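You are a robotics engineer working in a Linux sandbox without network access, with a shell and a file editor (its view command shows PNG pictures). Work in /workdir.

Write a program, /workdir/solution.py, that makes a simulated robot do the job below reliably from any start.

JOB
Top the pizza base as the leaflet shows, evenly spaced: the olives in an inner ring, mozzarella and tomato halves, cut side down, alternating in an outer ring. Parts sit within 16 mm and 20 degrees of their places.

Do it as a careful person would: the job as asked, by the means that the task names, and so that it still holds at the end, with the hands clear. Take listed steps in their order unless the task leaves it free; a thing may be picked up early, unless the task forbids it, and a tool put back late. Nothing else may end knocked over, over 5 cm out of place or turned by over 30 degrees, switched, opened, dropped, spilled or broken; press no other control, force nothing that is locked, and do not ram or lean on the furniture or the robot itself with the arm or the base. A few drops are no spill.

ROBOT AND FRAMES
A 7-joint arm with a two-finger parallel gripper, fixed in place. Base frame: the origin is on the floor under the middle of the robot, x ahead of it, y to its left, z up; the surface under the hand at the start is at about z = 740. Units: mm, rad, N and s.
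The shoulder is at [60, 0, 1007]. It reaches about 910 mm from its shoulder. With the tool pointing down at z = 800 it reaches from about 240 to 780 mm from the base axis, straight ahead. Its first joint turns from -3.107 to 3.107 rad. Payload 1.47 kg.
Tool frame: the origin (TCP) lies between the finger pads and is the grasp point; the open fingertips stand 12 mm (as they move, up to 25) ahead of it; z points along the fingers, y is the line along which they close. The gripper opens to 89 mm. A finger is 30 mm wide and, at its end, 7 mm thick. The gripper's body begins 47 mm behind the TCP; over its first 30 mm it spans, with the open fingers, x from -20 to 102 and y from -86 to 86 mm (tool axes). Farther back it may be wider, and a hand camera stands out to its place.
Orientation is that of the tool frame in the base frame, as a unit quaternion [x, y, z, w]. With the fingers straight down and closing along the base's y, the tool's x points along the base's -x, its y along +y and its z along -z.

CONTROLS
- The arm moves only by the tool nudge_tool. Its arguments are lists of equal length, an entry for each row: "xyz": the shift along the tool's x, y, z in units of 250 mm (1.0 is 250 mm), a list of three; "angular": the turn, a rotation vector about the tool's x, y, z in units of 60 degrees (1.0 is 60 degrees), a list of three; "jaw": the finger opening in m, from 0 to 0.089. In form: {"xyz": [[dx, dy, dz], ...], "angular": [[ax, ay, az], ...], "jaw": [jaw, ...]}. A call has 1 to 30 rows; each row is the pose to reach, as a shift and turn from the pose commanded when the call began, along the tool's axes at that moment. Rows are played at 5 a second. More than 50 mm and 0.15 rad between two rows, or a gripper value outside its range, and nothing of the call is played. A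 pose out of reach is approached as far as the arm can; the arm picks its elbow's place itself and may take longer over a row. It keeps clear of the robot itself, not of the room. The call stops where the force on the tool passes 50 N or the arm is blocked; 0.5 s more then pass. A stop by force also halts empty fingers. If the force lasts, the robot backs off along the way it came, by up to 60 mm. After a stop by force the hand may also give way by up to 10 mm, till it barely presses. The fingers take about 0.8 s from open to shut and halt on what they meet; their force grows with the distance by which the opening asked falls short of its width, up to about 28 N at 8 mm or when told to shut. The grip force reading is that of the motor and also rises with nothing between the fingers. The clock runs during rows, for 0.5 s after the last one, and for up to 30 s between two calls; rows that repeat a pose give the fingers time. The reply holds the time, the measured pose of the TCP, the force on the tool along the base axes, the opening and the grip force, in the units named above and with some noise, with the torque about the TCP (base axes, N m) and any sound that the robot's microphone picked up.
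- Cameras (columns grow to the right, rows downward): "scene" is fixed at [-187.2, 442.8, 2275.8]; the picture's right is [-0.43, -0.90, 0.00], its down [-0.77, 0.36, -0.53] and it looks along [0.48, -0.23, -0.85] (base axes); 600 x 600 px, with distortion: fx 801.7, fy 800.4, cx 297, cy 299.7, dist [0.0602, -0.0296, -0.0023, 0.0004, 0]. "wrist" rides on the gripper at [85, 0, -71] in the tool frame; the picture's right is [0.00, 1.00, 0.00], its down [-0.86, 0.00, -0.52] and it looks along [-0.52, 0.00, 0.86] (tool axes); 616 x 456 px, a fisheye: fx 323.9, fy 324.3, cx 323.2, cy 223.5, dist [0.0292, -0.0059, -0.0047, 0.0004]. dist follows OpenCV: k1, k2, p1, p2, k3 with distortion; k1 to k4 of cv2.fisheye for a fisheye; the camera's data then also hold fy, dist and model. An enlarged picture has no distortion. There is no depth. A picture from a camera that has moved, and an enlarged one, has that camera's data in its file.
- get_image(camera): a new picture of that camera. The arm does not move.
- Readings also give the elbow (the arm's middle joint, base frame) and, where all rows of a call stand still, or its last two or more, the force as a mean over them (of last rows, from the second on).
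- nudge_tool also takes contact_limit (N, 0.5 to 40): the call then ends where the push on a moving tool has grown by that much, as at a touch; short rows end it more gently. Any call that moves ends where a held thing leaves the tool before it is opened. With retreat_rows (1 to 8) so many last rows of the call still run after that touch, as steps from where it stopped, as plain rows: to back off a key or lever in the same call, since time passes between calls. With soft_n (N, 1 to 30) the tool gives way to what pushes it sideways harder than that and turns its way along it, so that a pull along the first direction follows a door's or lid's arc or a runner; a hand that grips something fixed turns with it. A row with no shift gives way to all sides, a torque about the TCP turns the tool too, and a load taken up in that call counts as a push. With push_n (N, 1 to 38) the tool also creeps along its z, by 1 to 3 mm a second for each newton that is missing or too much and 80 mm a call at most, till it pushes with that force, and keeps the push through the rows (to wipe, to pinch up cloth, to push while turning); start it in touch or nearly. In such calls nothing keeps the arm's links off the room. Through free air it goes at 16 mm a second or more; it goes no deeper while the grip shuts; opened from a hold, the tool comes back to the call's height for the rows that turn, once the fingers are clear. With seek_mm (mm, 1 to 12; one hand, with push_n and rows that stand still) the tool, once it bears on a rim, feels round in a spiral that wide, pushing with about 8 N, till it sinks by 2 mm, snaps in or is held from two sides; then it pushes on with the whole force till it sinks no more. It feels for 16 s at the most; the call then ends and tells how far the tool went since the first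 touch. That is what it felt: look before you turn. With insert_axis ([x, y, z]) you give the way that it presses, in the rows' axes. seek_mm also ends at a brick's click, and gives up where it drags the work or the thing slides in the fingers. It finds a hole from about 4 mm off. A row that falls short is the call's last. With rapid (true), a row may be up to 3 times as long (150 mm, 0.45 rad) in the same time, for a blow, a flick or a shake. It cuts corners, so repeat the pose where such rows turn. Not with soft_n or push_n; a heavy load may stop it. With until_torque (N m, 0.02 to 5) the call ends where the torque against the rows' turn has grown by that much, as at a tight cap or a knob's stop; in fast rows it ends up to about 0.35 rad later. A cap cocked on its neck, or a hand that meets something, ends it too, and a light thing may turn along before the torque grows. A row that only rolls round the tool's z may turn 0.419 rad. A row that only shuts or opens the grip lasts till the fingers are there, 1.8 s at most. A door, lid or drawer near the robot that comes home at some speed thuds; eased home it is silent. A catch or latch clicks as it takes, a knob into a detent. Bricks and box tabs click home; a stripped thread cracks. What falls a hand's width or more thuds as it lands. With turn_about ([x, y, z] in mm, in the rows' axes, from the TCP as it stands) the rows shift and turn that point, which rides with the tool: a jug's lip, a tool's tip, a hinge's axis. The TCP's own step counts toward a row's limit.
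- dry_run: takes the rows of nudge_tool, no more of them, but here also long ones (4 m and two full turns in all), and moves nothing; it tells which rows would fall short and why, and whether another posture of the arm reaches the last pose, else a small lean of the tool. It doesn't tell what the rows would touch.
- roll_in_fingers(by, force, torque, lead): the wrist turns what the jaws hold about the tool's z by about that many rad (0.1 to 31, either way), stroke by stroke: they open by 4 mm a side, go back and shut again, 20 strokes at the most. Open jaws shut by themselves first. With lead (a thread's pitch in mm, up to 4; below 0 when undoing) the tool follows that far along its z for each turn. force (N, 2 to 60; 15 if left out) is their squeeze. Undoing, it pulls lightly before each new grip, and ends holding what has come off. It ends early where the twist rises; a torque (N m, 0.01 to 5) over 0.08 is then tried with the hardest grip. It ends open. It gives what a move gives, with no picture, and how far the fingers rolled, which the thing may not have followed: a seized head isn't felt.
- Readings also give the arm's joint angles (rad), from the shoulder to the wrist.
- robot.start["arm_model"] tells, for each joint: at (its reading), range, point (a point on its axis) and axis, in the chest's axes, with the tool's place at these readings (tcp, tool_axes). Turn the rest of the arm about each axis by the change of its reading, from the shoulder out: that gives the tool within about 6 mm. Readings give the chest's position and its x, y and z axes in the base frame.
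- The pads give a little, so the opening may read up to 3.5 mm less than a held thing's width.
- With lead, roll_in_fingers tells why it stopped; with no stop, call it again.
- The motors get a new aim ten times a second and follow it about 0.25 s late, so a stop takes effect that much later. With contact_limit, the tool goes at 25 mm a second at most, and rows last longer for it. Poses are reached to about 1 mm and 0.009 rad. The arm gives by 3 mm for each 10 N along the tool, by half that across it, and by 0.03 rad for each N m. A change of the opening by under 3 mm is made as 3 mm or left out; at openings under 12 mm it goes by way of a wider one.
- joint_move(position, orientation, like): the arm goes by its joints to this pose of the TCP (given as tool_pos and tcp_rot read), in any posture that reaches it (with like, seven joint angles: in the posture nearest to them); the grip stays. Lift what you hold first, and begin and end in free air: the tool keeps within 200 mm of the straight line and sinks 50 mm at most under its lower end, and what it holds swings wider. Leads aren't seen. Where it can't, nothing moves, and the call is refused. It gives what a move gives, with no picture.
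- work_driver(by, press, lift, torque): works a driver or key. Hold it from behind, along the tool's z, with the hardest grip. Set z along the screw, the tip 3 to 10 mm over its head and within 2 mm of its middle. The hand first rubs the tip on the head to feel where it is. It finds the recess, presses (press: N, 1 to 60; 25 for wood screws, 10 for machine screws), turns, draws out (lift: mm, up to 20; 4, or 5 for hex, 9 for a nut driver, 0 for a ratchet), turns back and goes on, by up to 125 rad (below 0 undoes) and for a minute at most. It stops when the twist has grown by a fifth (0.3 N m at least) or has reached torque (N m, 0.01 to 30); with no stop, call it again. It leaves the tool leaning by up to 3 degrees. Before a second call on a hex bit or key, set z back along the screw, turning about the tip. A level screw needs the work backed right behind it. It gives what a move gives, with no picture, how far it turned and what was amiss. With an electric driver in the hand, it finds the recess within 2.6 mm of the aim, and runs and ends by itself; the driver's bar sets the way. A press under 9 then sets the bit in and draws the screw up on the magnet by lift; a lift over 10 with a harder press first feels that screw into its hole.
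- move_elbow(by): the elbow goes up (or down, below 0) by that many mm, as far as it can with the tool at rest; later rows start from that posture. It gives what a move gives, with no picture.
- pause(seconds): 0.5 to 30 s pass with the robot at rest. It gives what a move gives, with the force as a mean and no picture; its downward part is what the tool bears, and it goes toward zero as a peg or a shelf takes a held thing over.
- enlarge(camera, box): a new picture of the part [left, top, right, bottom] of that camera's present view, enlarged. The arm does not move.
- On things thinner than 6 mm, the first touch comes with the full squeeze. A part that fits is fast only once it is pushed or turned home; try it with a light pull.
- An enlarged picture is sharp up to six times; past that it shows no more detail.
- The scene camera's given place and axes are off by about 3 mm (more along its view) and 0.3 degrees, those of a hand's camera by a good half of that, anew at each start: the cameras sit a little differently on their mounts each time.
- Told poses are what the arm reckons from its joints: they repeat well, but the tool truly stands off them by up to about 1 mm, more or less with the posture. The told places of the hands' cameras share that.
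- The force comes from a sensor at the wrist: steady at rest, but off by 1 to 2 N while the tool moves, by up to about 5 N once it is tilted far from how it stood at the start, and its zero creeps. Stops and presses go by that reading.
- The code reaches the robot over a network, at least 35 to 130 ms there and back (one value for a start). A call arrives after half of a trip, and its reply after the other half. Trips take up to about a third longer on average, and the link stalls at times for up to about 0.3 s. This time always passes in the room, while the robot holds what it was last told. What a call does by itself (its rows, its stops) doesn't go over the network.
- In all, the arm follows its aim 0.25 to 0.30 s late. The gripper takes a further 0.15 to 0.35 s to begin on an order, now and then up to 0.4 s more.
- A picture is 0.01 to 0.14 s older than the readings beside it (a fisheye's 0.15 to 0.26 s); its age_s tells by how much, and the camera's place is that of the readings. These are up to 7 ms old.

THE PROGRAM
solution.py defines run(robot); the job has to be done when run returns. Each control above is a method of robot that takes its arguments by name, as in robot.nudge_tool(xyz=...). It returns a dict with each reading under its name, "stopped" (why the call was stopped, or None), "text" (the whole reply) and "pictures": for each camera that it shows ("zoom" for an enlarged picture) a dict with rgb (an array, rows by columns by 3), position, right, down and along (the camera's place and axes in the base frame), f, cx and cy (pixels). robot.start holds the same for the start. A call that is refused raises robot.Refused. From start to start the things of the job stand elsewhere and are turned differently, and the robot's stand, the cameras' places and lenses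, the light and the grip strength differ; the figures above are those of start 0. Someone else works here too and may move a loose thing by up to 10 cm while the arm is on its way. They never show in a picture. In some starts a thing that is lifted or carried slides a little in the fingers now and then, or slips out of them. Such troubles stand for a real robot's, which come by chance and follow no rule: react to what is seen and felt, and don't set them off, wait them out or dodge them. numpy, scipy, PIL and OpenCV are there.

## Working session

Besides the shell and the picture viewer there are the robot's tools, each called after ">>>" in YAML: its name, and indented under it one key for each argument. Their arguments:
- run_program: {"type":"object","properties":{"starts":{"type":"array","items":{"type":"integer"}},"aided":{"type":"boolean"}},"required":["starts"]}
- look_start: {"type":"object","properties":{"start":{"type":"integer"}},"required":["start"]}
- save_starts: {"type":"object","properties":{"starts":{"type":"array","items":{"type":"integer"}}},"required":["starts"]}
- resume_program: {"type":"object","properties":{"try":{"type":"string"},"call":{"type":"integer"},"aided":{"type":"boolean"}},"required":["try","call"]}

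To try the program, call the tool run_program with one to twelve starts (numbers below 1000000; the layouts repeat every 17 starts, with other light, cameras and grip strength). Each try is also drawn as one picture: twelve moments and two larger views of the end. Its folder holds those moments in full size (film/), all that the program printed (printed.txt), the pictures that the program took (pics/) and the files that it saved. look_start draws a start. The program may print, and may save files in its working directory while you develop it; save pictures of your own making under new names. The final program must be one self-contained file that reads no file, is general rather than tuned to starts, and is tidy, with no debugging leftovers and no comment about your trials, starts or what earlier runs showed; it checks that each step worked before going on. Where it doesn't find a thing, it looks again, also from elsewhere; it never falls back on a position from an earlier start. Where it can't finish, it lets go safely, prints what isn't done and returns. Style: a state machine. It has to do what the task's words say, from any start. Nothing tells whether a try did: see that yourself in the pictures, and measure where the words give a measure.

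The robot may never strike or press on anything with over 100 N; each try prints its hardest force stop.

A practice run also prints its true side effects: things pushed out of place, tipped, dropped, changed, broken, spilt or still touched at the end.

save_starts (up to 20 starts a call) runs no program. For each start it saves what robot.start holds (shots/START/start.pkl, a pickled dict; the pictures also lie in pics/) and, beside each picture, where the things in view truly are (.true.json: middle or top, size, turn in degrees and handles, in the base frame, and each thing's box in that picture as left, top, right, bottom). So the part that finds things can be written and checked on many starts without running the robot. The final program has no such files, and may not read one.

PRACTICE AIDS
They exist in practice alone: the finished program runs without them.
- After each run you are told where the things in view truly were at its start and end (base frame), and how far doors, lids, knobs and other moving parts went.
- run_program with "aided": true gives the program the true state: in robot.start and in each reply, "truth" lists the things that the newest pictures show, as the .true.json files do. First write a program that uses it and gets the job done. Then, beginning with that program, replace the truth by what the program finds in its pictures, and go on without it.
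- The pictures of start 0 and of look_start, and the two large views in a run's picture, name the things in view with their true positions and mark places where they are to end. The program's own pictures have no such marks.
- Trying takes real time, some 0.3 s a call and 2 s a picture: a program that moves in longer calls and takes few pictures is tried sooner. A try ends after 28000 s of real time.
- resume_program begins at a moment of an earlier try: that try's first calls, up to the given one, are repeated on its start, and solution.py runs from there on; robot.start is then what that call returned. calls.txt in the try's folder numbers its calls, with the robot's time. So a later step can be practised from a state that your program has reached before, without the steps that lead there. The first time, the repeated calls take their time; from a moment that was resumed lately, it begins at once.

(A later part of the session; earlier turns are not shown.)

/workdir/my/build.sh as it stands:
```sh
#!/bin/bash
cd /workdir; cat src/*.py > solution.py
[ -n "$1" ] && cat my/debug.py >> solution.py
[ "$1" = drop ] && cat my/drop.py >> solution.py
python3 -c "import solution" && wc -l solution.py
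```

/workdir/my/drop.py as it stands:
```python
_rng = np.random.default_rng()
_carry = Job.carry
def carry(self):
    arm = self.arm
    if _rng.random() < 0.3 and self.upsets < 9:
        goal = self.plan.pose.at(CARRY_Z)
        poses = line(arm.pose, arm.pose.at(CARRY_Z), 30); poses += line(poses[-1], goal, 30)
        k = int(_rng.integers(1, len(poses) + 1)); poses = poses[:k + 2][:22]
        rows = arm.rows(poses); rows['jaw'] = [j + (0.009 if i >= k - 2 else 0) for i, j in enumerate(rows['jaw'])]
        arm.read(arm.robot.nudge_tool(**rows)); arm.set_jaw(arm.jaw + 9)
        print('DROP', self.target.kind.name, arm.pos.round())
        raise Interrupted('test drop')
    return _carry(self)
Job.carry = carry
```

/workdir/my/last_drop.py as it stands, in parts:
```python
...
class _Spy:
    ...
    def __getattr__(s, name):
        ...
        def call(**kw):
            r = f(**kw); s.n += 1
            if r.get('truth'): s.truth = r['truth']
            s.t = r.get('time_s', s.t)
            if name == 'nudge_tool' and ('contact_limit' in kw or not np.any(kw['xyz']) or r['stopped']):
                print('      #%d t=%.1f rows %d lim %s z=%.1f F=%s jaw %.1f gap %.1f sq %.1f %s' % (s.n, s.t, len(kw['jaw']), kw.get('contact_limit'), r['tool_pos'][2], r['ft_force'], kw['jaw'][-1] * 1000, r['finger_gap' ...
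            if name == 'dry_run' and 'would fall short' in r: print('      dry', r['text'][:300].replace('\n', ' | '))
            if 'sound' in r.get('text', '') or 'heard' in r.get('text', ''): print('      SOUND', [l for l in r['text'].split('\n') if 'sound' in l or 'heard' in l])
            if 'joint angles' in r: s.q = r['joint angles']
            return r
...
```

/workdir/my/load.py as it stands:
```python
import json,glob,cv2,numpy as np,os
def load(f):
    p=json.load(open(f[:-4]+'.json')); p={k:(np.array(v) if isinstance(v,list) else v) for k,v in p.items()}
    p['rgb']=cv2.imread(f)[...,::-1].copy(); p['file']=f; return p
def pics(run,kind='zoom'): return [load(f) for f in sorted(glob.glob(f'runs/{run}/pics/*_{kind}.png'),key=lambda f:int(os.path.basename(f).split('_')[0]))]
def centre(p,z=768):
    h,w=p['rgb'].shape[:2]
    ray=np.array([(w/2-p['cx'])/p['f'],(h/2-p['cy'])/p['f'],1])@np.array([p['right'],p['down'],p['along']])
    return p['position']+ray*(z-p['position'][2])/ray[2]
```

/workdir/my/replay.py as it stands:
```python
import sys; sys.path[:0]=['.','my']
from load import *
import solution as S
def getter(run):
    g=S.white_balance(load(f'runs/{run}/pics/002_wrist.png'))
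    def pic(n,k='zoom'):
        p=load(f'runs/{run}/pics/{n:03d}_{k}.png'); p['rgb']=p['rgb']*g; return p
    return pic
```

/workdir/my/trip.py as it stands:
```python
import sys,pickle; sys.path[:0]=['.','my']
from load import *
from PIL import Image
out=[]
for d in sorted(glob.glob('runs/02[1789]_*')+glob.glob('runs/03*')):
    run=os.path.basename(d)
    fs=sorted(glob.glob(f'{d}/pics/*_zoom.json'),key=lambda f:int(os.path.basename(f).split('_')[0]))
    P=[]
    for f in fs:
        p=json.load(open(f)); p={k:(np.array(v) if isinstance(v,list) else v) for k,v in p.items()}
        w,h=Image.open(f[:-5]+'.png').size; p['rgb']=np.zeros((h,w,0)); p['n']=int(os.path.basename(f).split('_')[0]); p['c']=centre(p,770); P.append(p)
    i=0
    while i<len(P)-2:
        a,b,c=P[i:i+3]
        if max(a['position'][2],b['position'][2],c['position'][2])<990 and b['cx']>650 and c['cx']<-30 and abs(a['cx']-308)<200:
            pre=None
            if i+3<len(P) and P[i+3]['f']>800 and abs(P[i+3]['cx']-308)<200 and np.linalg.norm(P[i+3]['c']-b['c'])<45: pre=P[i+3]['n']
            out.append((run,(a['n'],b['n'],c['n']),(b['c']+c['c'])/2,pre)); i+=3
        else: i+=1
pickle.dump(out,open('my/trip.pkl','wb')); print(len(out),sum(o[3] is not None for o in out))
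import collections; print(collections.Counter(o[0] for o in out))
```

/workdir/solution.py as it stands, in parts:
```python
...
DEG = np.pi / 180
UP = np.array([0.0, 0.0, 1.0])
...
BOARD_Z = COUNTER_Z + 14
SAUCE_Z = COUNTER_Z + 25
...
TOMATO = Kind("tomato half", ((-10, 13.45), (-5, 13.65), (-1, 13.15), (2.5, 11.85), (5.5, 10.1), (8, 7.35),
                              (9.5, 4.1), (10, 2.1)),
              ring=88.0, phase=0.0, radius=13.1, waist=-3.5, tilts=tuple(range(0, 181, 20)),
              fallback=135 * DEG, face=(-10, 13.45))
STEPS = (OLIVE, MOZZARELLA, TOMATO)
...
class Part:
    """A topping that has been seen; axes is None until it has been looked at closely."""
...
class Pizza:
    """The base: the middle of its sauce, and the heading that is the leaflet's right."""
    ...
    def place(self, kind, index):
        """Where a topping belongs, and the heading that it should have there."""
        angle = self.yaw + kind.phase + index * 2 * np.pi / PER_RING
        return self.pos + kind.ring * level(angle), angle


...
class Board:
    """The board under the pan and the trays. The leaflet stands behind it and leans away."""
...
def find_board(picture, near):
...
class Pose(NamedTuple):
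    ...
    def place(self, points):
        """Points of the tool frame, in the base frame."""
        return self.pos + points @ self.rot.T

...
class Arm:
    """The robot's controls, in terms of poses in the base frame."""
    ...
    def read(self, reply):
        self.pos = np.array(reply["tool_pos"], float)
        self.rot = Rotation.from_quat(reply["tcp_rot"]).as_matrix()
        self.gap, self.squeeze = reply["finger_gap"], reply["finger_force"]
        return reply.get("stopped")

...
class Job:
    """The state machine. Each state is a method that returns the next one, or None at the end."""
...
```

View /workdir/my/m0.png

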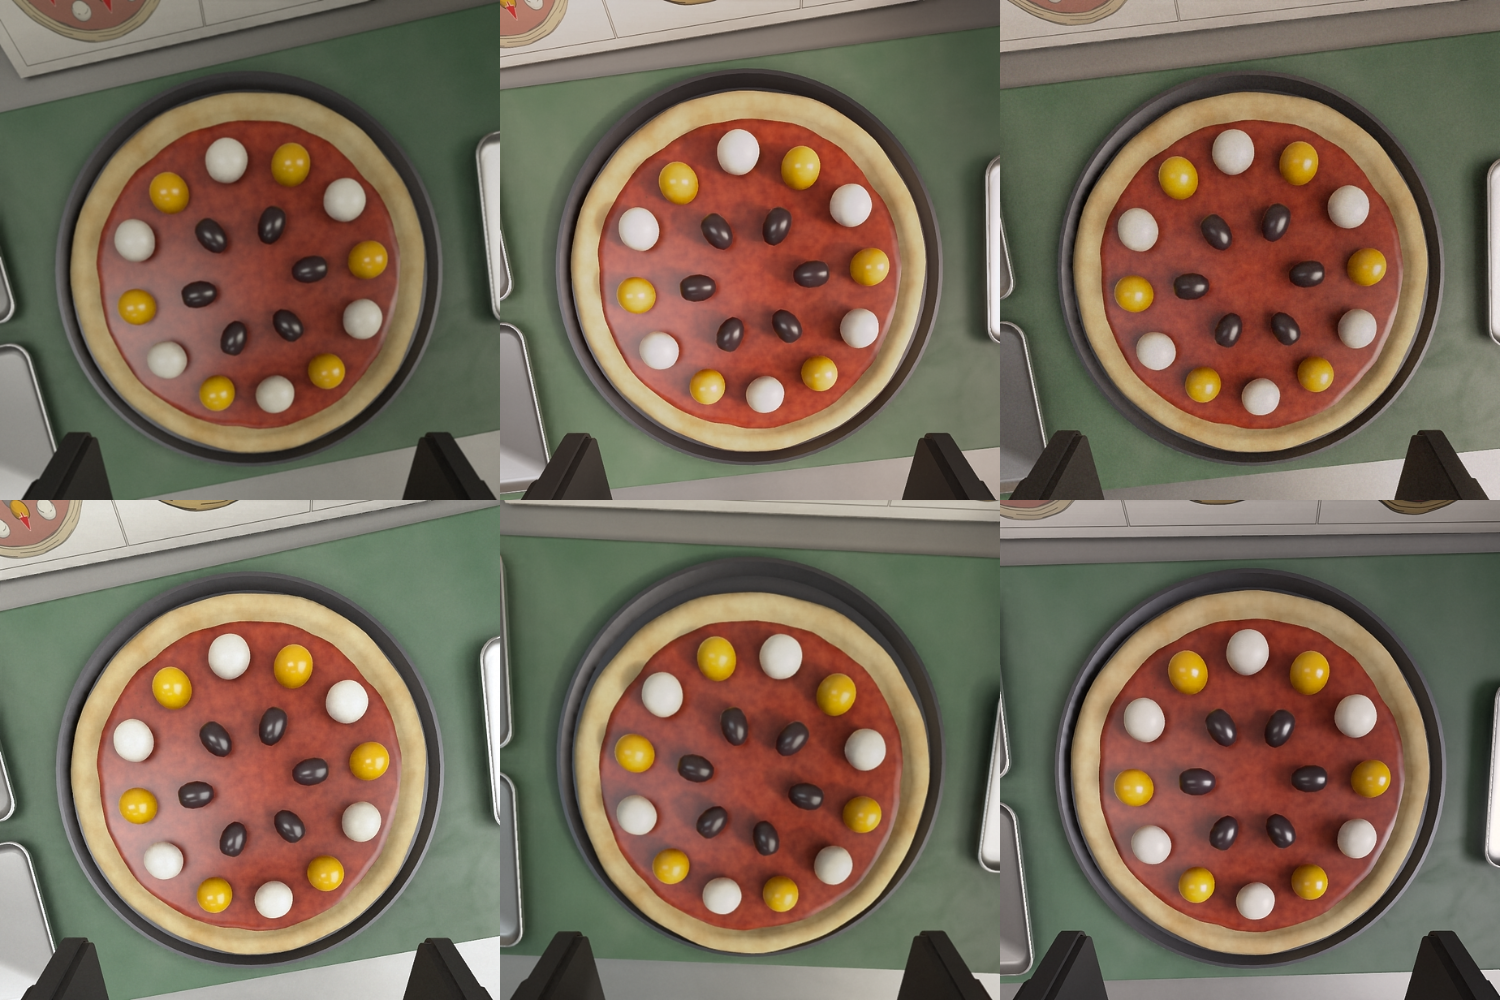

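>>> run_program:
  starts: [223,224,225,226,228]

```text
start 223: the program ran to its end; ended at 930 s after 589 calls; force stops 0; side effects: none; picture: runs/032_start223/film.png
truly, at the start (base frame, mm): pizza base middle [605.0, -70.0, 764.0], turned -90.0 degrees; black olive middle [577.0, -289.0, 767.0], turned -90.0 degrees; black olive middle [573.0, -348.0, 767.0], turned -23.0 degrees; black olive middle [577.0, -409.0, 767.0], turned 44.0 degrees; black olive middle [633.0, -291.0, 767.0], turned 111.0 degrees; black olive middle [637.0, -352.0, 767.0], turned 178.0 degrees; black olive middle [634.0, -409.0, 767.0], turned -115.0 degrees; mozzarella ball middle [655.0, 270.0, 769.0], turned -90.0 degrees; mozzarella ball middle [651.0, 212.0, 769.0], turned -23.0 degrees; mozzarella ball middle [655.0, 151.0, 769.0], turned 44.0 degrees; mozzarella ball middle [711.0, 269.0, 769.0], turned 111.0 degrees; mozzarella ball middle [715.0, 208.0, 769.0], turned 178.0 degrees; mozzarella ball middle [711.0, 151.0, 769.0], turned -115.0 degrees; cherry tomato half middle [504.0, 209.0, 768.0], turned 101.0 degrees; cherry tomato half middle [431.0, 229.0, 756.0], turned 24.0 degrees; cherry tomato half middle [411.0, 145.0, 750.0], turned -132.0 degrees
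truly, at the end (base frame, mm): pizza base middle [605.0, -70.0, 764.0], turned -90.0 degrees; black olive middle [605.0, -114.0, 774.0], turned -90.0 degrees; black olive middle [604.0, -29.0, 774.0], turned 90.0 degrees; black olive middle [642.0, -50.0, 774.0], turned 29.0 degrees; black olive middle [568.0, -50.0, 774.0], turned 150.0 degrees; black olive middle [569.0, -92.0, 774.0], turned -149.0 degrees; black olive middle [642.0, -93.0, 774.0], turned -30.0 degrees; mozzarella ball middle [561.0, -146.0, 776.0], turned -125.0 degrees; mozzarella ball middle [560.0, 5.0, 776.0], turned -60.0 degrees; mozzarella ball middle [649.0, -148.0, 776.0], turned -54.0 degrees; mozzarella ball middle [647.0, 6.0, 776.0], turned 59.0 degrees; mozzarella ball middle [693.0, -72.0, 776.0], turned -179.0 degrees; mozzarella ball middle [516.0, -71.0, 776.0], turned -178.0 degrees; cherry tomato half middle [682.0, -26.0, 775.0], turned 86.0 degrees; cherry tomato half middle [528.0, -27.0, 775.0], turned 126.0 degrees; cherry tomato half middle [528.0, -113.0, 775.0], turned 52.0 degrees
The pizza is topped.

start 224: the program ran to its end; ended at 790 s after 522 calls; force stops 0; side effects: none; picture: runs/032_start224/film.png
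truly, at the start (base frame, mm): pizza base middle [655.0, -120.0, 764.0], turned -90.0 degrees; black olive middle [627.0, -339.0, 767.0], turned -90.0 degrees; black olive middle [623.0, -398.0, 767.0], turned -23.0 degrees; black olive middle [627.0, -459.0, 767.0], turned 44.0 degrees; black olive middle [683.0, -341.0, 767.0], turned 111.0 degrees; black olive middle [687.0, -402.0, 767.0], turned 178.0 degrees; black olive middle [684.0, -459.0, 767.0], turned -115.0 degrees; mozzarella ball middle [705.0, 220.0, 769.0], turned -90.0 degrees; mozzarella ball middle [701.0, 162.0, 769.0], turned -23.0 degrees; mozzarella ball middle [705.0, 101.0, 769.0], turned 44.0 degrees; mozzarella ball middle [761.0, 219.0, 769.0], turned 111.0 degrees; mozzarella ball middle [765.0, 158.0, 769.0], turned 178.0 degrees; mozzarella ball middle [761.0, 101.0, 769.0], turned -115.0 degrees; cherry tomato half middle [549.0, 220.0, 768.0], turned -90.0 degrees; cherry tomato half middle [473.0, 166.0, 750.0], turned 122.0 degrees; cherry tomato half middle [478.0, 114.0, 750.0], turned 64.0 degrees
truly, at the end (base frame, mm): pizza base middle [655.0, -120.0, 764.0], turned -90.0 degrees; black olive middle [692.0, -100.0, 774.0], turned 30.0 degrees; black olive middle [691.0, -142.0, 774.0], turned -30.0 degrees; black olive middle [656.0, -79.0, 774.0], turned 90.0 degrees; black olive middle [618.0, -143.0, 774.0], turned -150.0 degrees; black olive middle [618.0, -100.0, 774.0], turned 149.0 degrees; black olive middle [654.0, -164.0, 774.0], turned -90.0 degrees; mozzarella ball middle [699.0, -44.0, 776.0], turned -120.0 degrees; mozzarella ball middle [698.0, -197.0, 776.0], turned -58.0 degrees; mozzarella ball middle [743.0, -120.0, 776.0], turned 1.0 degrees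; mozzarella ball middle [611.0, -197.0, 776.0], turned 57.0 degrees; mozzarella ball middle [612.0, -44.0, 776.0], turned 119.0 degrees; mozzarella ball middle [568.0, -121.0, 776.0], turned -173.0 degrees; cherry tomato half middle [579.0, -77.0, 775.0], turned -125.0 degrees; cherry tomato half middle [732.0, -76.0, 775.0], turned 147.0 degrees; cherry tomato half middle [578.0, -165.0, 775.0], turned 95.0 degrees
The pizza is topped.

start 225: the program ran to its end; ended at 3182 s after 1953 calls; force stops 0; side effects: none; picture: runs/032_start225/film.png
truly, at the start (base frame, mm): pizza base middle [605.0, -70.0, 764.0], turned -90.0 degrees; black olive middle [577.0, -289.0, 767.0], turned -90.0 degrees; black olive middle [573.0, -348.0, 767.0], turned -23.0 degrees; black olive middle [577.0, -409.0, 767.0], turned 44.0 degrees; black olive middle [633.0, -291.0, 767.0], turned 111.0 degrees; black olive middle [637.0, -352.0, 767.0], turned 178.0 degrees; black olive middle [634.0, -409.0, 767.0], turned -115.0 degrees; mozzarella ball middle [655.0, 270.0, 769.0], turned -90.0 degrees; mozzarella ball middle [651.0, 212.0, 769.0], turned -23.0 degrees; mozzarella ball middle [655.0, 151.0, 769.0], turned 44.0 degrees; mozzarella ball middle [711.0, 269.0, 769.0], turned 111.0 degrees; mozzarella ball middle [715.0, 208.0, 769.0], turned 178.0 degrees; mozzarella ball middle [711.0, 151.0, 769.0], turned -115.0 degrees; cherry tomato half middle [431.0, 262.0, 756.0], turned -166.0 degrees; cherry tomato half middle [475.0, 196.0, 768.0], turned -90.0 degrees; cherry tomato half middle [430.0, 121.0, 756.0], turned -49.0 degrees
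truly, at the end (base frame, mm): pizza base middle [605.0, -70.0, 764.0], turned -90.0 degrees; black olive middle [607.0, -112.0, 774.0], turned -90.0 degrees; black olive middle [607.0, -31.0, 774.0], turned 90.0 degrees; black olive middle [644.0, -51.0, 774.0], turned 30.0 degrees; black olive middle [569.0, -51.0, 774.0], turned 150.0 degrees; black olive middle [571.0, -93.0, 774.0], turned -150.0 degrees; black olive middle [642.0, -93.0, 774.0], turned -30.0 degrees; mozzarella ball middle [651.0, 5.0, 776.0], turned -114.0 degrees; mozzarella ball middle [650.0, -146.0, 776.0], turned -63.0 degrees; mozzarella ball middle [695.0, -72.0, 776.0], turned 8.0 degrees; mozzarella ball middle [563.0, -148.0, 776.0], turned 57.0 degrees; mozzarella ball middle [562.0, 6.0, 776.0], turned 124.0 degrees; mozzarella ball middle [518.0, -72.0, 776.0], turned -174.0 degrees; cherry tomato half middle [605.0, -159.0, 775.0], turned -72.0 degrees; cherry tomato half middle [529.0, -115.0, 775.0], turned -141.0 degrees; cherry tomato half middle [433.0, 138.0, 756.0], turned -33.0 degrees
carry: the arm found no way to an easy posture
carry: the arm found no way to an easy posture
carry: the arm found no way to an easy posture
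carry: the arm found no way to an easy posture
carry: the arm found no way to an easy posture
carry: the arm found no way to an easy posture
carry: the arm found no way to an easy posture
carry: the arm found no way to an easy posture
carry: the arm found no way to an easy posture
carry: the arm found no way to an easy posture
carry: the arm found no way to an easy posture
carry: the arm found no way to an easy posture
carry: the arm found no way to an easy posture
carry: the arm found no way to an easy posture
carry: the arm found no way to an easy posture
carry: the arm found no way to an easy posture
carry: the arm found no way to an easy posture
carry: the arm found no way to an easy posture
carry: the arm found no way to an easy posture
carry: the arm found no way to an easy posture
carry: the arm found no way to an easy posture
carry: the arm found no way to an easy posture
carry: the arm found no way to an easy posture
carry: the arm found no way to an easy posture
carry: the arm found no way to an easy posture
carry: the arm found no way to an easy posture
Not done: 1 x tomato half not in place.

start 226: the program ran to its end; ended at 845 s after 543 calls; force stops 0; side effects: none; picture: runs/032_start226/film.png
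truly, at the start (base frame, mm): pizza base middle [605.0, -70.0, 764.0], turned -90.0 degrees; black olive middle [577.0, -289.0, 767.0], turned -90.0 degrees; black olive middle [573.0, -348.0, 767.0], turned -23.0 degrees; black olive middle [577.0, -409.0, 767.0], turned 44.0 degrees; black olive middle [633.0, -291.0, 767.0], turned 111.0 degrees; black olive middle [637.0, -352.0, 767.0], turned 178.0 degrees; black olive middle [634.0, -409.0, 767.0], turned -115.0 degrees; mozzarella ball middle [655.0, 270.0, 769.0], turned -90.0 degrees; mozzarella ball middle [651.0, 212.0, 769.0], turned -23.0 degrees; mozzarella ball middle [655.0, 151.0, 769.0], turned 44.0 degrees; mozzarella ball middle [711.0, 269.0, 769.0], turned 111.0 degrees; mozzarella ball middle [715.0, 208.0, 769.0], turned 178.0 degrees; mozzarella ball middle [711.0, 151.0, 769.0], turned -115.0 degrees; cherry tomato half middle [410.0, 267.0, 751.0], turned 67.0 degrees; cherry tomato half middle [483.0, 205.0, 768.0], turned -118.0 degrees; cherry tomato half middle [499.0, 151.0, 768.0], turned 44.0 degrees
truly, at the end (base frame, mm): pizza base middle [605.0, -70.0, 764.0], turned -90.0 degrees; black olive middle [605.0, -26.0, 774.0], turned 90.0 degrees; black olive middle [606.0, -110.0, 774.0], turned -90.0 degrees; black olive middle [641.0, -49.0, 774.0], turned 30.0 degrees; black olive middle [569.0, -49.0, 774.0], turned 150.0 degrees; black olive middle [568.0, -91.0, 774.0], turned -150.0 degrees; black olive middle [643.0, -91.0, 774.0], turned -30.0 degrees; mozzarella ball middle [692.0, -69.0, 776.0], turned -177.0 degrees; mozzarella ball middle [561.0, 8.0, 776.0], turned -67.0 degrees; mozzarella ball middle [561.0, -145.0, 776.0], turned 64.0 degrees; mozzarella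 ball middle [649.0, 8.0, 776.0], turned 61.0 degrees; mozzarella ball middle [648.0, -145.0, 776.0], turned 120.0 degrees; mozzarella ball middle [516.0, -69.0, 776.0], turned -177.0 degrees; cherry tomato half middle [683.0, -27.0, 775.0], turned 24.0 degrees; cherry tomato half middle [682.0, -112.0, 775.0], turned -147.0 degrees; cherry tomato half middle [531.0, -113.0, 775.0], turned -5.0 degrees
The pizza is topped.

start 228: the program ran to its end; ended at 876 s after 546 calls; force stops 0; side effects: none; picture: runs/032_start228/film.png
truly, at the start (base frame, mm): pizza base middle [605.0, -70.0, 764.0], turned -90.0 degrees; black olive middle [577.0, -290.0, 767.0], turned -90.0 degrees; black olive middle [573.0, -348.0, 767.0], turned -23.0 degrees; black olive middle [577.0, -409.0, 767.0], turned 44.0 degrees; black olive middle [633.0, -292.0, 767.0], turned 111.0 degrees; black olive middle [637.0, -352.0, 767.0], turned 178.0 degrees; black olive middle [634.0, -409.0, 767.0], turned -115.0 degrees; mozzarella ball middle [655.0, 270.0, 769.0], turned -90.0 degrees; mozzarella ball middle [651.0, 212.0, 769.0], turned -23.0 degrees; mozzarella ball middle [655.0, 151.0, 769.0], turned 44.0 degrees; mozzarella ball middle [711.0, 269.0, 769.0], turned 111.0 degrees; mozzarella ball middle [715.0, 208.0, 769.0], turned 178.0 degrees; mozzarella ball middle [711.0, 150.0, 769.0], turned -115.0 degrees; cherry tomato half middle [479.0, 209.0, 768.0], turned 110.0 degrees; cherry tomato half middle [425.0, 193.0, 750.0], turned -161.0 degrees; cherry tomato half middle [417.0, 132.0, 751.0], turned -62.0 degrees
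truly, at the end (base frame, mm): pizza base middle [605.0, -70.0, 764.0], turned -90.0 degrees; black olive middle [605.0, -25.0, 774.0], turned 90.0 degrees; black olive middle [605.0, -111.0, 774.0], turned -90.0 degrees; black olive middle [640.0, -50.0, 774.0], turned 31.0 degrees; black olive middle [571.0, -50.0, 774.0], turned 150.0 degrees; black olive middle [569.0, -90.0, 774.0], turned -150.0 degrees; black olive middle [643.0, -92.0, 774.0], turned -30.0 degrees; mozzarella ball middle [649.0, 7.0, 776.0], turned -114.0 degrees; mozzarella ball middle [563.0, 7.0, 776.0], turned -64.0 degrees; mozzarella ball middle [694.0, -69.0, 776.0], turned 6.0 degrees; mozzarella ball middle [560.0, -147.0, 776.0], turned 56.0 degrees; mozzarella ball middle [649.0, -145.0, 776.0], turned 121.0 degrees; mozzarella ball middle [517.0, -69.0, 776.0], turned -178.0 degrees; cherry tomato half middle [683.0, -112.0, 775.0], turned 79.0 degrees; cherry tomato half middle [531.0, -112.0, 775.0], turned -125.0 degrees; cherry tomato half middle [683.0, -26.0, 775.0], turned 120.0 degrees
The pizza is topped.
```

```bash
cd /workdir; python3 my/trip.py >/dev/null; python3 - <<'E'
import sys,pickle; sys.path[:0]=['/workdir','/workdir/my']
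from replay import *
T=pickle.load(open('my/trip.pkl','rb'))
run='032_start225'
L=[t for t in T if t[0]==run and t[1][0]>400]
for t in L[:16]:
    p=t[3] and load(f'runs/{run}/pics/{t[3]:03d}_zoom.png')
    print(t[1],t[2].round()[:2],t[3],p and (p['position'].round(),p['along'].round(2),p['right'].round(2)))
E
awk 'NR>=500 && NR<=660 {printf "%s:%s:%s ", $1,$2,substr($4,1,5)} NR>=500 && NR<=660 && NR%10==0{print ""}' runs/032_start225/calls.txt; sed -n 30,80p my/debug.py
```

```text
(401, 403, 406) [432. 130.] None None
(431, 433, 435) [724. 209.] 439 (array([791., 211., 915.]), array([-0.38, -0.02, -0.93]), array([ 0.06, -1.  , -0.  ]))
(453, 455, 457) [573.   5.] None None
(461, 463, 465) [563. 272.] 469 (array([642., 268., 902.]), array([-0.52,  0.  , -0.85]), array([ 0., -1., -0.]))
(483, 485, 487) [541. -29.] None None
(489, 491, 493) [567. 211.] 498 (array([638., 239., 902.]), array([-0.48, -0.19, -0.85]), array([ 0.37, -0.93, -0.  ]))
(511, 513, 515) [617.  15.] None None
(517, 519, 522) [564. 151.] 526 (array([642., 148., 902.]), array([-0.52,  0.  , -0.86]), array([-0., -1.,  0.]))
(539, 541, 543) [ 694. -119.] None None
(545, 548, 550) [484. 199.] 554 (array([566., 184., 904.]), array([-0.51,  0.07, -0.86]), array([-0.14, -0.99,  0.  ]))
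(567, 569, 571) [ 539. -119.] None None
(574, 576, 578) [442. 265.] 582 (array([446., 259., 941.]), array([ 0.14, -0.02, -0.99]), array([-0.16, -0.99, -0.  ]))
(598, 600, 602) [368. -72.] 606 (array([454., -74., 902.]), array([-0.52,  0.  , -0.85]), array([ 0., -1., -0.]))
(620, 622, 625) [ 616. -163.] None None
(627, 629, 631) [430. 129.] 635 (array([445., 123., 940.]), array([ 0.14, -0.  , -0.99]), array([ 0.01, -1.  ,  0.  ]))
(683, 685, 687) [431. 131.] 691 (array([444., 125., 940.]), array([ 0.14, -0.  , -0.99]), array([ 0.01, -1.  ,  0.  ]))
500:730.3:dry_r 
501:730.3:dry_r 502:732.1:nudge 503:732.2:enlar 504:736.4:nudge 505:739.3:nudge 506:740.3:nudge 507:741.9:nudge 508:743.3:nudge 509:746.7:nudge 510:746.7:get_i 
511:749.5:nudge 512:752.9:nudge 513:754.5:nudge 514:756.1:nudge 515:758.3:nudge 516:758.4:enlar 517:760.2:nudge 518:760.2:enlar 519:762.2:nudge 520:762.3:enlar 
521:764.8:nudge 522:764.8:enlar 523:766.6:nudge 524:766.6:enlar 525:768.7:nudge 526:768.7:enlar 527:769.4:dry_r 528:769.5:dry_r 529:773.0:nudge 530:773.1:enlar 
531:778.2:nudge 532:779.0:nudge 533:781.0:nudge 534:782.0:nudge 535:783.6:nudge 536:785.0:nudge 537:790.0:nudge 538:795.0:nudge 539:796.0:nudge 540:800.4:nudge 
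541:803.7:nudge 542:805.3:nudge 543:807.3:nudge 544:808.9:nudge 545:809.0:enlar 546:810.6:nudge 547:810.7:enlar 548:812.7:nudge 549:812.8:enlar 550:814.0:dry_r 
551:814.1:dry_r 552:817.1:nudge 553:817.1:enlar 554:822.2:nudge 555:823.4:nudge 556:825.8:nudge 557:826.8:nudge 558:828.6:nudge 559:830.0:nudge 560:833.0:nudge 
561:833.2:get_i 562:835.8:nudge 563:839.2:nudge 564:840.8:nudge 565:842.4:nudge 566:844.0:nudge 567:844.0:enlar 568:845.8:nudge 569:845.9:enlar 570:847.9:nudge 
571:847.9:enlar 572:852.2:nudge 573:852.3:enlar 574:854.0:nudge 575:854.0:enlar 576:856.0:nudge 577:856.1:enlar 578:856.7:dry_r 579:856.7:dry_r 580:860.8:nudge 
581:860.8:enlar 582:865.9:nudge 583:866.6:nudge 584:869.2:nudge 585:870.3:nudge 586:871.9:nudge 587:873.3:nudge 588:878.3:nudge 589:881.5:nudge 590:882.5:nudge 
591:883.7:nudge 592:885.0:nudge 593:886.2:nudge 594:888.9:nudge 595:892.9:nudge 596:896.1:nudge 597:897.7:nudge 598:899.7:nudge 599:901.7:nudge 600:905.0:joint 
601:906.4:nudge 602:906.4:get_i 603:907.8:nudge 604:907.9:get_i 605:910.3:nudge 606:910.4:enlar 607:913.3:nudge 608:913.4:enlar 609:916.6:nudge 610:916.6:enlar 
611:919.7:nudge 612:919.7:enlar 613:923.0:nudge 614:923.0:enlar 615:926.7:nudge 616:926.7:enlar 617:929.6:nudge 618:929.6:enlar 619:934.5:nudge 620:934.5:enlar 
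621:938.0:nudge 622:938.0:enlar 623:943.0:nudge 624:943.0:enlar 625:944.7:nudge 626:944.7:enlar 627:946.8:nudge 628:946.8:enlar 629:947.4:dry_r 630:947.5:dry_r 
631:951.1:nudge 632:951.1:enlar 633:956.2:nudge 634:957.0:nudge 635:959.9:nudge 636:960.9:nudge 637:962.5:nudge 638:963.9:nudge 639:968.9:nudge 640:971.7:nudge 
641:972.9:nudge 642:974.3:nudge 643:975.5:nudge 644:976.8:nudge 645:979.4:nudge 646:983.6:nudge 647:986.9:nudge 648:988.5:nudge 649:991.0:nudge 650:993.0:nudge 
651:996.3:joint 652:997.7:nudge 653:997.7:get_i 654:999.4:nudge 655:999.4:get_i 656:1002.0:nudge 657:1002.0:enlar 658:1004.8:nudge 659:1004.9:enlar 660:1008.0:nudge 
    print('    fit', kind.name, None if p is None else '%s sc %.2f lean %.0f yaw %.0f foot %.1f %s' % (p.pos.round(1), p.score, p.lean / DEG, p.yaw / DEG, p.foot, _near(p)))
    if p is None or p.score < 0.6 or p.tipped: _pickle.dump((kind.name, pictures, guess.pos), open('fit_%d.pkl' % _spy.n, 'wb'))
    return p
def _trace(name):
    f = getattr(Job, name)
    def state(self):
        print('[%s] #%d t=%.0f real=%.0f' % (name, _spy.n, _spy.t, _time.time() - _t0), ('%s %s' % (self.target.kind.name, self.target.pos.round())) if name == 'inspect' else '')
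        if name == 'pick':
            p = self.plan; g = p.grip
            print('    plan %.1f grip %.1f psi %.0f tilt %.0f w %.1f m %.0f slack %.1f held %s stretch %.0f -> %s psi %.0f tilt %.0f z %.1f' % (p.cost, g.cost, wrap(g.pose.psi) / DEG, g.pose.tilt / DEG, g.width, g.margin, g.slack, g.held(g.part.pos).round(1), g.pose.stretch, p.spot.round(), wrap(p.pose.psi) / DEG, p.pose.tilt / DEG, p.pose.pos[2]))
        out = f(self)
        if name == 'locate': print('    board', self.board.pos.round(), round(heading(self.board.back) / DEG, 1), round(self.board.half_depth), round(self.board.half_length), 'gains', self.arm.gains.round(2))
        if name in ('survey', 'review'): print('    pizza', self.pizza and (self.pizza.pos.round(1), round(wrap(self.pizza.yaw) / DEG)), 'placed', len(self.placed), 'loose', [(p.kind.name[0], int(p.pos[0]), int(p.pos[1]), int(p.score * 100)) for p in self.loose])
        if name in ('pick', 'carry'): print('    errs', np.round(self.height_errors[-1:], 1), 'sq', self.arm.squeeze, 'q', _spy.q)
        return out
    state.__name__ = name
    setattr(Job, name, state)
for _n in 'locate survey review inspect pick carry put_down recover finish'.split(): _trace(_n)
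def run(robot):
    global _spy, _t0
    _t0 = _time.time(); _spy = _Spy(robot)
    _orig_run(_spy)
    print('\n' * 2500)
```

View /workdir/runs/032_start225/film.png

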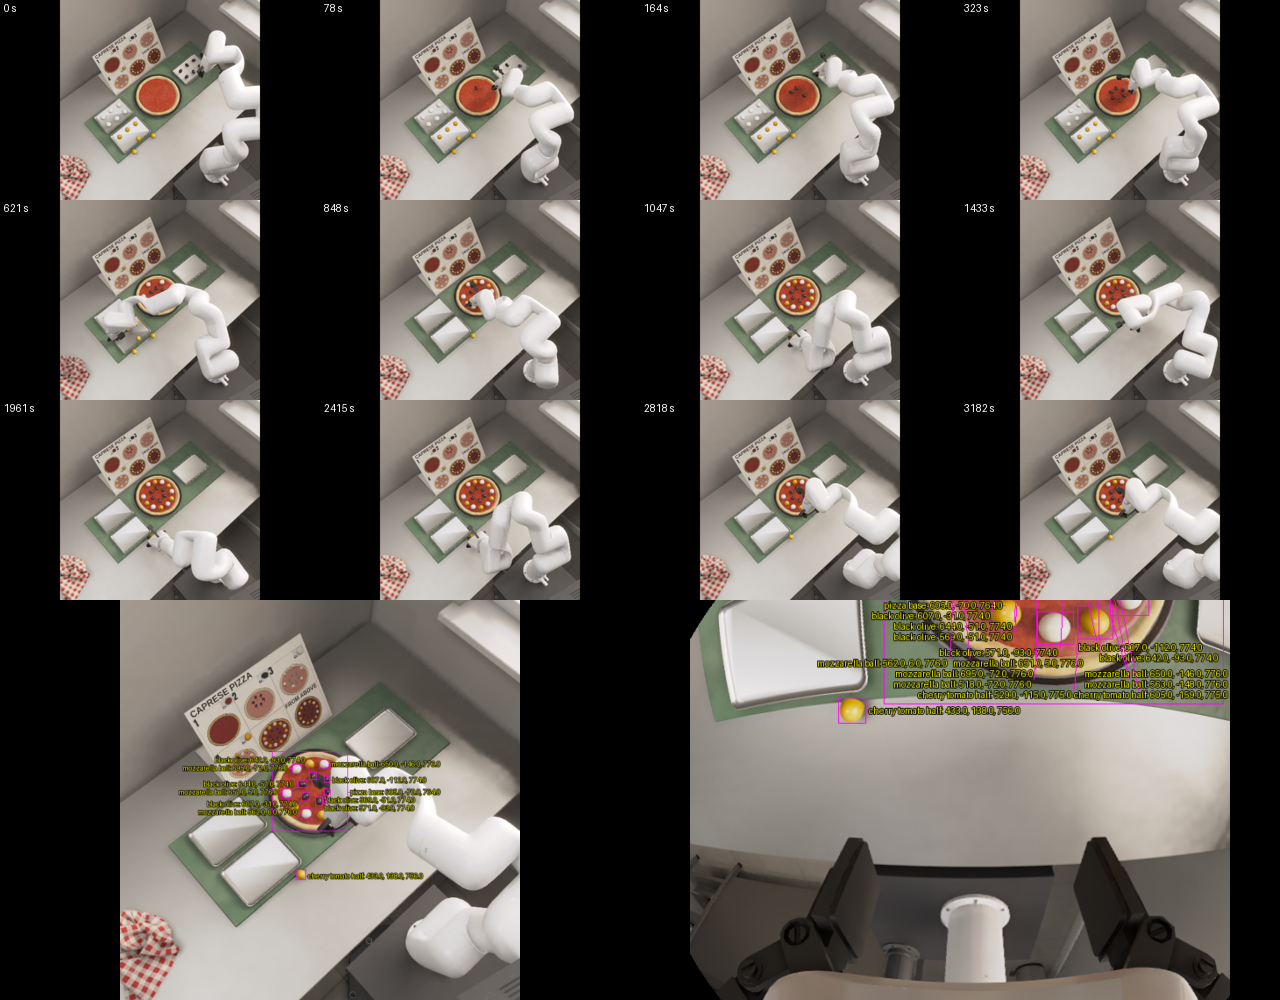

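```bash
cd /workdir; cp solution.py my/final_v2.py; cat > my/t225.py <<'E'
_move = Arm.move
def move(self, *goals, step=45.0):
    try:
        _move(self, *goals, step=step)
    except Interrupted as e:
        g = goals[-1]; p = self.pose
        print('    MOVE', e, 'goal', g.pos.round(), round(g.psi / DEG), round(g.tilt / DEG), 'at', p.pos.round(), round(p.psi / DEG), round(p.tilt / DEG), 'q', _spy.q, '|', _spy.last['text'][:400].replace('\n', ' | '))
        raise
Arm.move = move
class _Spy2(_Spy):
    def __getattr__(s, name):
        f = _Spy.__getattr__(s, name)
        def call(**kw):
            try: r = f(**kw)
            except s.Refused as e:
                print('    REFUSED', name, e, 'q', s.q, 'pos', s.last['tool_pos']); raise
            if 'tool_pos' in r:
                s.last = r
                if name != 'enlarge': print('        ', name, len(kw.get('jaw', [])), r['tool_pos'], 'q', r['joint angles'], 'elbow', r['elbow'])
            return r
        return call
def run(robot):
    global _spy, _t0
    _t0 = _time.time(); _spy = _Spy2(robot)
    print([(j['range']) for j in robot.start['arm_model']['joints']] if 'arm_model' in robot.start and 'joints' in robot.start['arm_model'] else robot.start.get('arm_model'))
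    job = Job(_spy)
    job.pizza = Pizza(np.array([605., -70, SAUCE_Z]), -np.pi / 2)
    job.board = Board(np.array([605., -70, BOARD_Z]), np.array([1., 0, 0]), 0, 0)
    exec(BOARD)
    job.step = TOMATO
    job.placed = {(k, i): Part(k, job.pizza.place(k, i)[0] + 10 * UP) for k in STEPS for i in range(6) if (k, i) != (TOMATO, 1)}
    job.target = Part(TOMATO, np.array([431., 122, 768]))
    state = job.inspect
    try:
        while state not in (job.choose, job.review, None): state = state()
    except Interrupted as e: print('INTERRUPTED', e)
    print('\n' * 2500)
E
grep -h "board \[" runs/021_start106/printed.txt runs/027_start1*/printed.txt | sort | uniq -c | head; python3 - <<'E'
import sys; sys.path[:0]=['/workdir','/workdir/my']
from replay import *
pic=getter('032_start225'); print(sorted(os.listdir('runs/032_start225/pics'))[:14])
p=pic(8,'wrist'); print(S.find_board(p,np.array([605,-70,765.])))
E
```

```text
      2     board [ 603. -118.  754.] 0.3 159 439 gains [0.94 1.   1.09]
      4     board [ 604. -118.  754.] 0.3 159 439 gains [0.94 1.   1.09]
      1     board [ 604. -119.  754.] 0.3 159 438 gains [0.94 1.   1.09]
      1     board [ 606. -118.  754.] -0.0 158 438 gains [0.94 1.   1.09]
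      2     board [ 606. -120.  754.] -0.0 158 436 gains [0.98 1.   0.98]
      4     board [ 606. -122.  754.] -0.0 158 438 gains [0.98 1.   0.98]
      3     board [ 606. -122.  754.] 0.0 158 438 gains [0.98 1.   0.98]
      1     board [606. -68. 754.] -0.0 158 440 gains [0.97 1.   1.03]
      9     board [606. -70. 754.] -0.0 158 438 gains [0.97 1.   1.03]
      1     board [608. -74. 754.] -0.0 156 438 gains [1.04 1.   0.99]
['000_scene.json', '000_scene.png', '000_wrist.json', '000_wrist.png', '002_wrist.json', '002_wrist.png', '006_wrist.json', '006_wrist.png', '008_wrist.json', '008_wrist.png', '010_zoom.json', '010_zoom.png', '013_zoom.json', '013_zoom.png']
Board(pos=array([609.21185303, -72.80731201, 754.        ]), back=array([0.99997297, 0.00735274, 0.        ]), half_depth=158.98098754882812, half_length=438.32635498046875)
```

```bash
cd /workdir; python3 - <<'E'
s=open('my/t225.py').read()
s=s.replace("""    job.board = Board(np.array([605., -70, BOARD_Z]), np.array([1., 0, 0]), 0, 0)
    exec(BOARD)
""","""    job.board = Board(np.array([609.2, -72.8, BOARD_Z]), np.array([0.99997, 0.00735, 0]), 159., 438.3)
""")
open('my/t225.py','w').write(s)
E
my/build.sh dbg; cat my/t225.py >> solution.py; python3 -c "import solution"
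```

```text
1379 solution.py
```

>>> resume_program:
  try: "032_start225"
  call: 571

```text
start 225: the program ran to its end; ended at 887 s after 26 calls; force stops 0; side effects: topping tomato2 is still touched; picture: runs/033_start225/film.png
truly, at the start (base frame, mm): pizza base middle [605.0, -70.0, 764.0], turned -90.0 degrees; black olive middle [577.0, -289.0, 767.0], turned -90.0 degrees; black olive middle [573.0, -348.0, 767.0], turned -23.0 degrees; black olive middle [577.0, -409.0, 767.0], turned 44.0 degrees; black olive middle [633.0, -291.0, 767.0], turned 111.0 degrees; black olive middle [637.0, -352.0, 767.0], turned 178.0 degrees; black olive middle [634.0, -409.0, 767.0], turned -115.0 degrees; mozzarella ball middle [655.0, 270.0, 769.0], turned -90.0 degrees; mozzarella ball middle [651.0, 212.0, 769.0], turned -23.0 degrees; mozzarella ball middle [655.0, 151.0, 769.0], turned 44.0 degrees; mozzarella ball middle [711.0, 269.0, 769.0], turned 111.0 degrees; mozzarella ball middle [715.0, 208.0, 769.0], turned 178.0 degrees; mozzarella ball middle [711.0, 151.0, 769.0], turned -115.0 degrees; cherry tomato half middle [431.0, 262.0, 756.0], turned -166.0 degrees; cherry tomato half middle [475.0, 196.0, 768.0], turned -90.0 degrees; cherry tomato half middle [430.0, 121.0, 756.0], turned -49.0 degrees
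truly, at the end (base frame, mm): pizza base middle [605.0, -70.0, 764.0], turned -90.0 degrees; black olive middle [607.0, -112.0, 774.0], turned -90.0 degrees; black olive middle [607.0, -31.0, 774.0], turned 90.0 degrees; black olive middle [644.0, -51.0, 774.0], turned 30.0 degrees; black olive middle [569.0, -51.0, 774.0], turned 150.0 degrees; black olive middle [571.0, -93.0, 774.0], turned -150.0 degrees; black olive middle [642.0, -93.0, 774.0], turned -30.0 degrees; mozzarella ball middle [651.0, 5.0, 776.0], turned -114.0 degrees; mozzarella ball middle [650.0, -146.0, 776.0], turned -63.0 degrees; mozzarella ball middle [695.0, -72.0, 776.0], turned 8.0 degrees; mozzarella ball middle [563.0, -148.0, 776.0], turned 57.0 degrees; mozzarella ball middle [562.0, 6.0, 776.0], turned 124.0 degrees; mozzarella ball middle [518.0, -72.0, 776.0], turned -174.0 degrees; cherry tomato half middle [605.0, -159.0, 775.0], turned -72.0 degrees; cherry tomato half middle [529.0, -115.0, 775.0], turned -141.0 degrees; cherry tomato half middle [411.0, 4.0, 956.0], turned -35.0 degrees
```

```bash
cd /workdir; cp my/final_v2.py solution.py; grep -v '^$' runs/033_start225/printed.txt | cut -c1-620; python3 - <<'E'
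import pickle,glob
f=sorted(glob.glob('shots/*/start.pkl'))[0]; s=pickle.load(open(f,'rb')); print(s['arm_model'])
E
grep -hE "^    plan .*tilt (-?[3-6][0-9])" runs/02[17]_*/printed.txt | awk '{print $7,$9,"->",$(NF-9),$(NF-8),$(NF-7),$(NF-6),$(NF-4),$(NF-2)}' | head -50
```

```text
{'at': [-0.5777, 0.01972, -0.05184, 1.86593, 0.00052, 1.2528, 2.51066], 'range': [[-3.05433, 3.05433], [-2.02458, 2.05949], [-3.05433, 3.05433], [-0.05236, 3.15905], [-3.05433, 3.05433], [-1.65806, 3.10669], [-3.05433, 3.05433]], 'point': [[60.0, 0.0, 0.0], [60.0, 0.0, 0.0], [64.9, -3.2, 292.9], [107.3, -34.1, 291.9], [389.9, -239.9, 259.5], [389.9, -239.9, 259.5], [451.5, -284.9, 162.7]], 'axis': [[0.0, 0.0, 1.0], [0.5461, 0.8378, 0.0], [0.0166, -0.0108, 0.9998], [0.5887, 0.8083, -0.001], [0.7684, -0.56, -0.3098], [0.5888, 0.8083, -0.0006], [0.0021, -0.0023, -1.0]], 'slides': [False, False, False, False, False, 
         pause 0 [557.9, -23.2, 832.0] q [0.761, 0.213, -0.754, 2.454, 0.178, 0.161, 0.134] elbow [156.9, 43.0, 1285.0]
[inspect] #2 t=849 real=2 tomato half [431. 122. 768.]
         nudge_tool 16 [446.3, 72.2, 832.7] q [0.26, 0.047, -0.243, 2.419, 0.524, 0.848, -2.215] elbow [125.9, 4.8, 1297.0]
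         nudge_tool 4 [572.7, 75.7, 831.9] q [0.253, 0.422, -0.272, 1.915, 0.574, 1.014, -2.204] elbow [223.9, 28.0, 1254.0]
         nudge_tool 7 [340.2, 11.7, 831.7] q [0.152, -0.288, -0.346, 2.758, 0.333, 0.855, -2.264] elbow [27.0, -22.9, 1301.9]
    fit tomato half [431.7 123.  756.6] sc 0.77 lean 36 yaw -1 foot 740.7 
[pick] #10 t=857 real=12 
    plan 12.9 grip 12.5 psi 1 tilt 39 w 26.2 m 5 slack 2.2 held [-3.8 -0.  18.2] stretch 195 -> [365.   5. 740.] psi 90 tilt 2 z 768.5
         nudge_tool 15 [423.8, 122.6, 832.2] q [2.532, -0.264, -1.766, 2.854, 1.117, -0.75, -0.527] elbow [160.1, -7.0, 1287.1]
      #13 t=866.6 rows 22 lim 3.0 z=779.5 F=[-0.2, 0.3, 0.3] jaw 36.2 gap 36.0 sq 0.1 
         nudge_tool 22 [423.6, 123.7, 779.5] q [2.805, -0.62, -2.128, 2.826, 0.887, -1.063, -0.468] elbow [256.9, -22.1, 1228.9]
      #14 t=870.4 rows 22 lim 1.5 z=768.7 F=[-0.2, 0.2, 0.3] jaw 36.2 gap 36.0 sq 0.1 stopped in row 16: the force on the tool changed by as much as was asked; the commanded pose now lies on the r
         nudge_tool 22 [423.3, 123.4, 768.7] q [2.833, -0.679, -2.176, 2.815, 0.845, -1.108, -0.459] elbow [270.1, -22.0, 1216.2]
         nudge_tool 2 [423.7, 122.4, 771.1] q [2.817, -0.672, -2.169, 2.824, 0.834, -1.108, -0.452] elbow [268.9, -24.0, 1218.0]
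      #16 t=873.0 rows 3 lim None z=771.1 F=[-0.5, -0.4, -0.3] jaw 23.0 gap 25.6 sq 5.4 
         nudge_tool 3 [423.7, 122.3, 771.1] q [2.817, -0.67, -2.169, 2.824, 0.834, -1.108, -0.452] elbow [267.9, -24.2, 1218.1]
         nudge_tool 4 [423.0, 122.3, 780.9] q [2.793, -0.613, -2.117, 2.829, 0.89, -1.059, -0.471] elbow [255.1, -23.0, 1231.0]
    errs [] sq 5.1 q [2.793, -0.613, -2.117, 2.829, 0.89, -1.059, -0.471]
[carry] #17 t=874 real=27 
         nudge_tool 22 [394.1, 64.8, 832.3] q [1.81, -0.85, -1.379, 2.539, 1.998, -0.754, -2.705] elbow [161.2, -195.1, 1207.9]
         nudge_tool 19 [375.5, 31.4, 831.6] q [2.032, -1.662, -1.3, 2.47, 1.705, -1.649, -3.061] elbow [235.9, -240.2, 994.1]
    MOVE the arm fell short of its goal goal [365.   8. 832.] 90 2 at [376.  31. 832.] 73 9 q [2.032, -1.662, -1.3, 2.47, 1.705, -1.649, -3.061] | time_s: 882.4 | tool_pos: [375.5, 31.4, 831.6] | tcp_rot: [0.799, 0.596, 0.068, -0.045] | ft_force: [0.6, -0.1, 0.0] | wrist_torque: [0.0, 0.07, -0.02] | finger_gap: 25.6 | finger_force: 5.5 | joint angles: [2.032, -1.662, -1.3, 2.47, 1.705, -1.649, -3.061] | elbow: [235.9, -240.2, 994.1] | out of reach, approached as far as the arm can: row 12 (row 12: joint 6, 7 at its end (1 is at the shoulder); short by 4.0 mm 
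         nudge_tool 3 [374.1, 33.1, 900.5] q [2.059, -1.51, -1.14, 2.388, 1.915, -1.656, -3.06] elbow [238.9, -235.1, 1047.0]
    REFUSED joint_move it found no way there; nothing moved q [2.059, -1.51, -1.14, 2.388, 1.915, -1.656, -3.06] pos [374.1, 33.1, 900.5]
         nudge_tool 3 [387.7, 22.2, 924.4] q [1.988, -1.199, -1.196, 2.279, 2.059, -1.485, -2.822] elbow [212.2, -223.0, 1130.9]
    REFUSED joint_move it found no way there; nothing moved q [1.988, -1.199, -1.196, 2.279, 2.059, -1.485, -2.822] pos [387.7, 22.2, 924.4]
         nudge_tool 3 [402.5, 13.1, 948.4] q [1.991, -1.018, -1.255, 2.143, 2.168, -1.454, -2.587] elbow [204.1, -198.9, 1175.0]
    REFUSED joint_move it found no way there; nothing moved q [1.991, -1.018, -1.255, 2.143, 2.168, -1.454, -2.587] pos [402.5, 13.1, 948.4]
         nudge_tool 3 [415.1, 3.5, 971.7] q [2.009, -0.859, -1.347, 1.993, 2.292, -1.442, -2.372] elbow [196.9, -171.9, 1206.9]
INTERRUPTED the arm found no way to an easy posture
{'at': [1.62804, -0.78522, -1.27636, 1.94377, -0.74543, 1.5043, -2.61852], 'range': [[-3.05433, 3.05433], [-2.02458, 2.05949], [-3.05433, 3.05433], [-0.05236, 3.15905], [-3.05433, 3.05433], [-1.65806, 3.10669], [-3.05433, 3.05433]], 'point': [[60.0, 0.0, 0.0], [60.0, 0.0, 0.0], [71.8, -206.8, 207.2], [121.4, -193.2, 218.0], [446.9, -65.8, 252.0], [446.9, -65.8, 252.0], [512.7, -27.9, 155.0]], 'axis': [[0.0, 0.0, 1.0], [-0.9984, -0.0572, 0.0], [0.0404, -0.7058, 0.7073], [-0.3285, 0.6591, 0.6765], [0.864, 0.499, -0.0667], [-0.5002, 0.8659, -0.0004], [0.0001, -0.0005, -1.0]], 'slides': [False, False, False, False, False, False, False], 'tcp': [512.7, -27.9, 5.2], 'tool_axes': [[-1.0, -0.0008, -0.0001], [-0.0008, 1.0, -0.0005], [0.0001, -0.0005, -1.0]]}
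tilt w -> -> [367. 16. 740.] 90 63
tilt w -> -> [367. -74. 740.] 90 -3
tilt w -> -> [367. 6. 740.] 90 2
tilt w -> -> [367. -68. 740.] 90 2
tilt w -> -> [367. 12. 740.] 90 33
tilt w -> -> [367. 12. 740.] 90 -33
tilt w -> -> [367. 12. 740.] 90 63
tilt w -> -> [367. 10. 740.] 90 2
tilt w -> -> [367. 10. 740.] 90 63
tilt w -> -> [413. -10. 740.] 90 63
tilt w -> -> [413. -10. 740.] 90 -3
tilt w -> [ 363. -122. 740.] 90 63
tilt w -> -> [363. -70. 740.] 90 43
tilt w -> -> [363. -70. 740.] 90 63
tilt w -> -> [363. -70. 740.] 90 -38
tilt w -> -> [363. -70. 740.] 90 33
tilt w -> -> [363. 10. 740.] 90 63
tilt w -> -> [359. 0. 740.] 90 2
tilt w -> -> [367. -68. 740.] 90 58
tilt w -> -> [367. -68. 740.] 90 63
tilt w -> [ 367. -308. 740.] 90 33
tilt w -> [ 367. -308. 740.] 90 -33
tilt w -> [ 367. -308. 740.] 90 63
tilt w -> [ 367. -308. 740.] 90 2
tilt w -> -> [367. 132. 740.] -90 33
tilt w -> -> [367. 132. 740.] -90 63
tilt w -> -> [367. -68. 740.] 90 33
tilt w -> -> [367. -68. 740.] 90 33
tilt w -> -> [367. -68. 740.] 90 63
tilt w -> -> [367. 12. 740.] 90 63
tilt w -> -> [367. 12. 740.] 90 63
```

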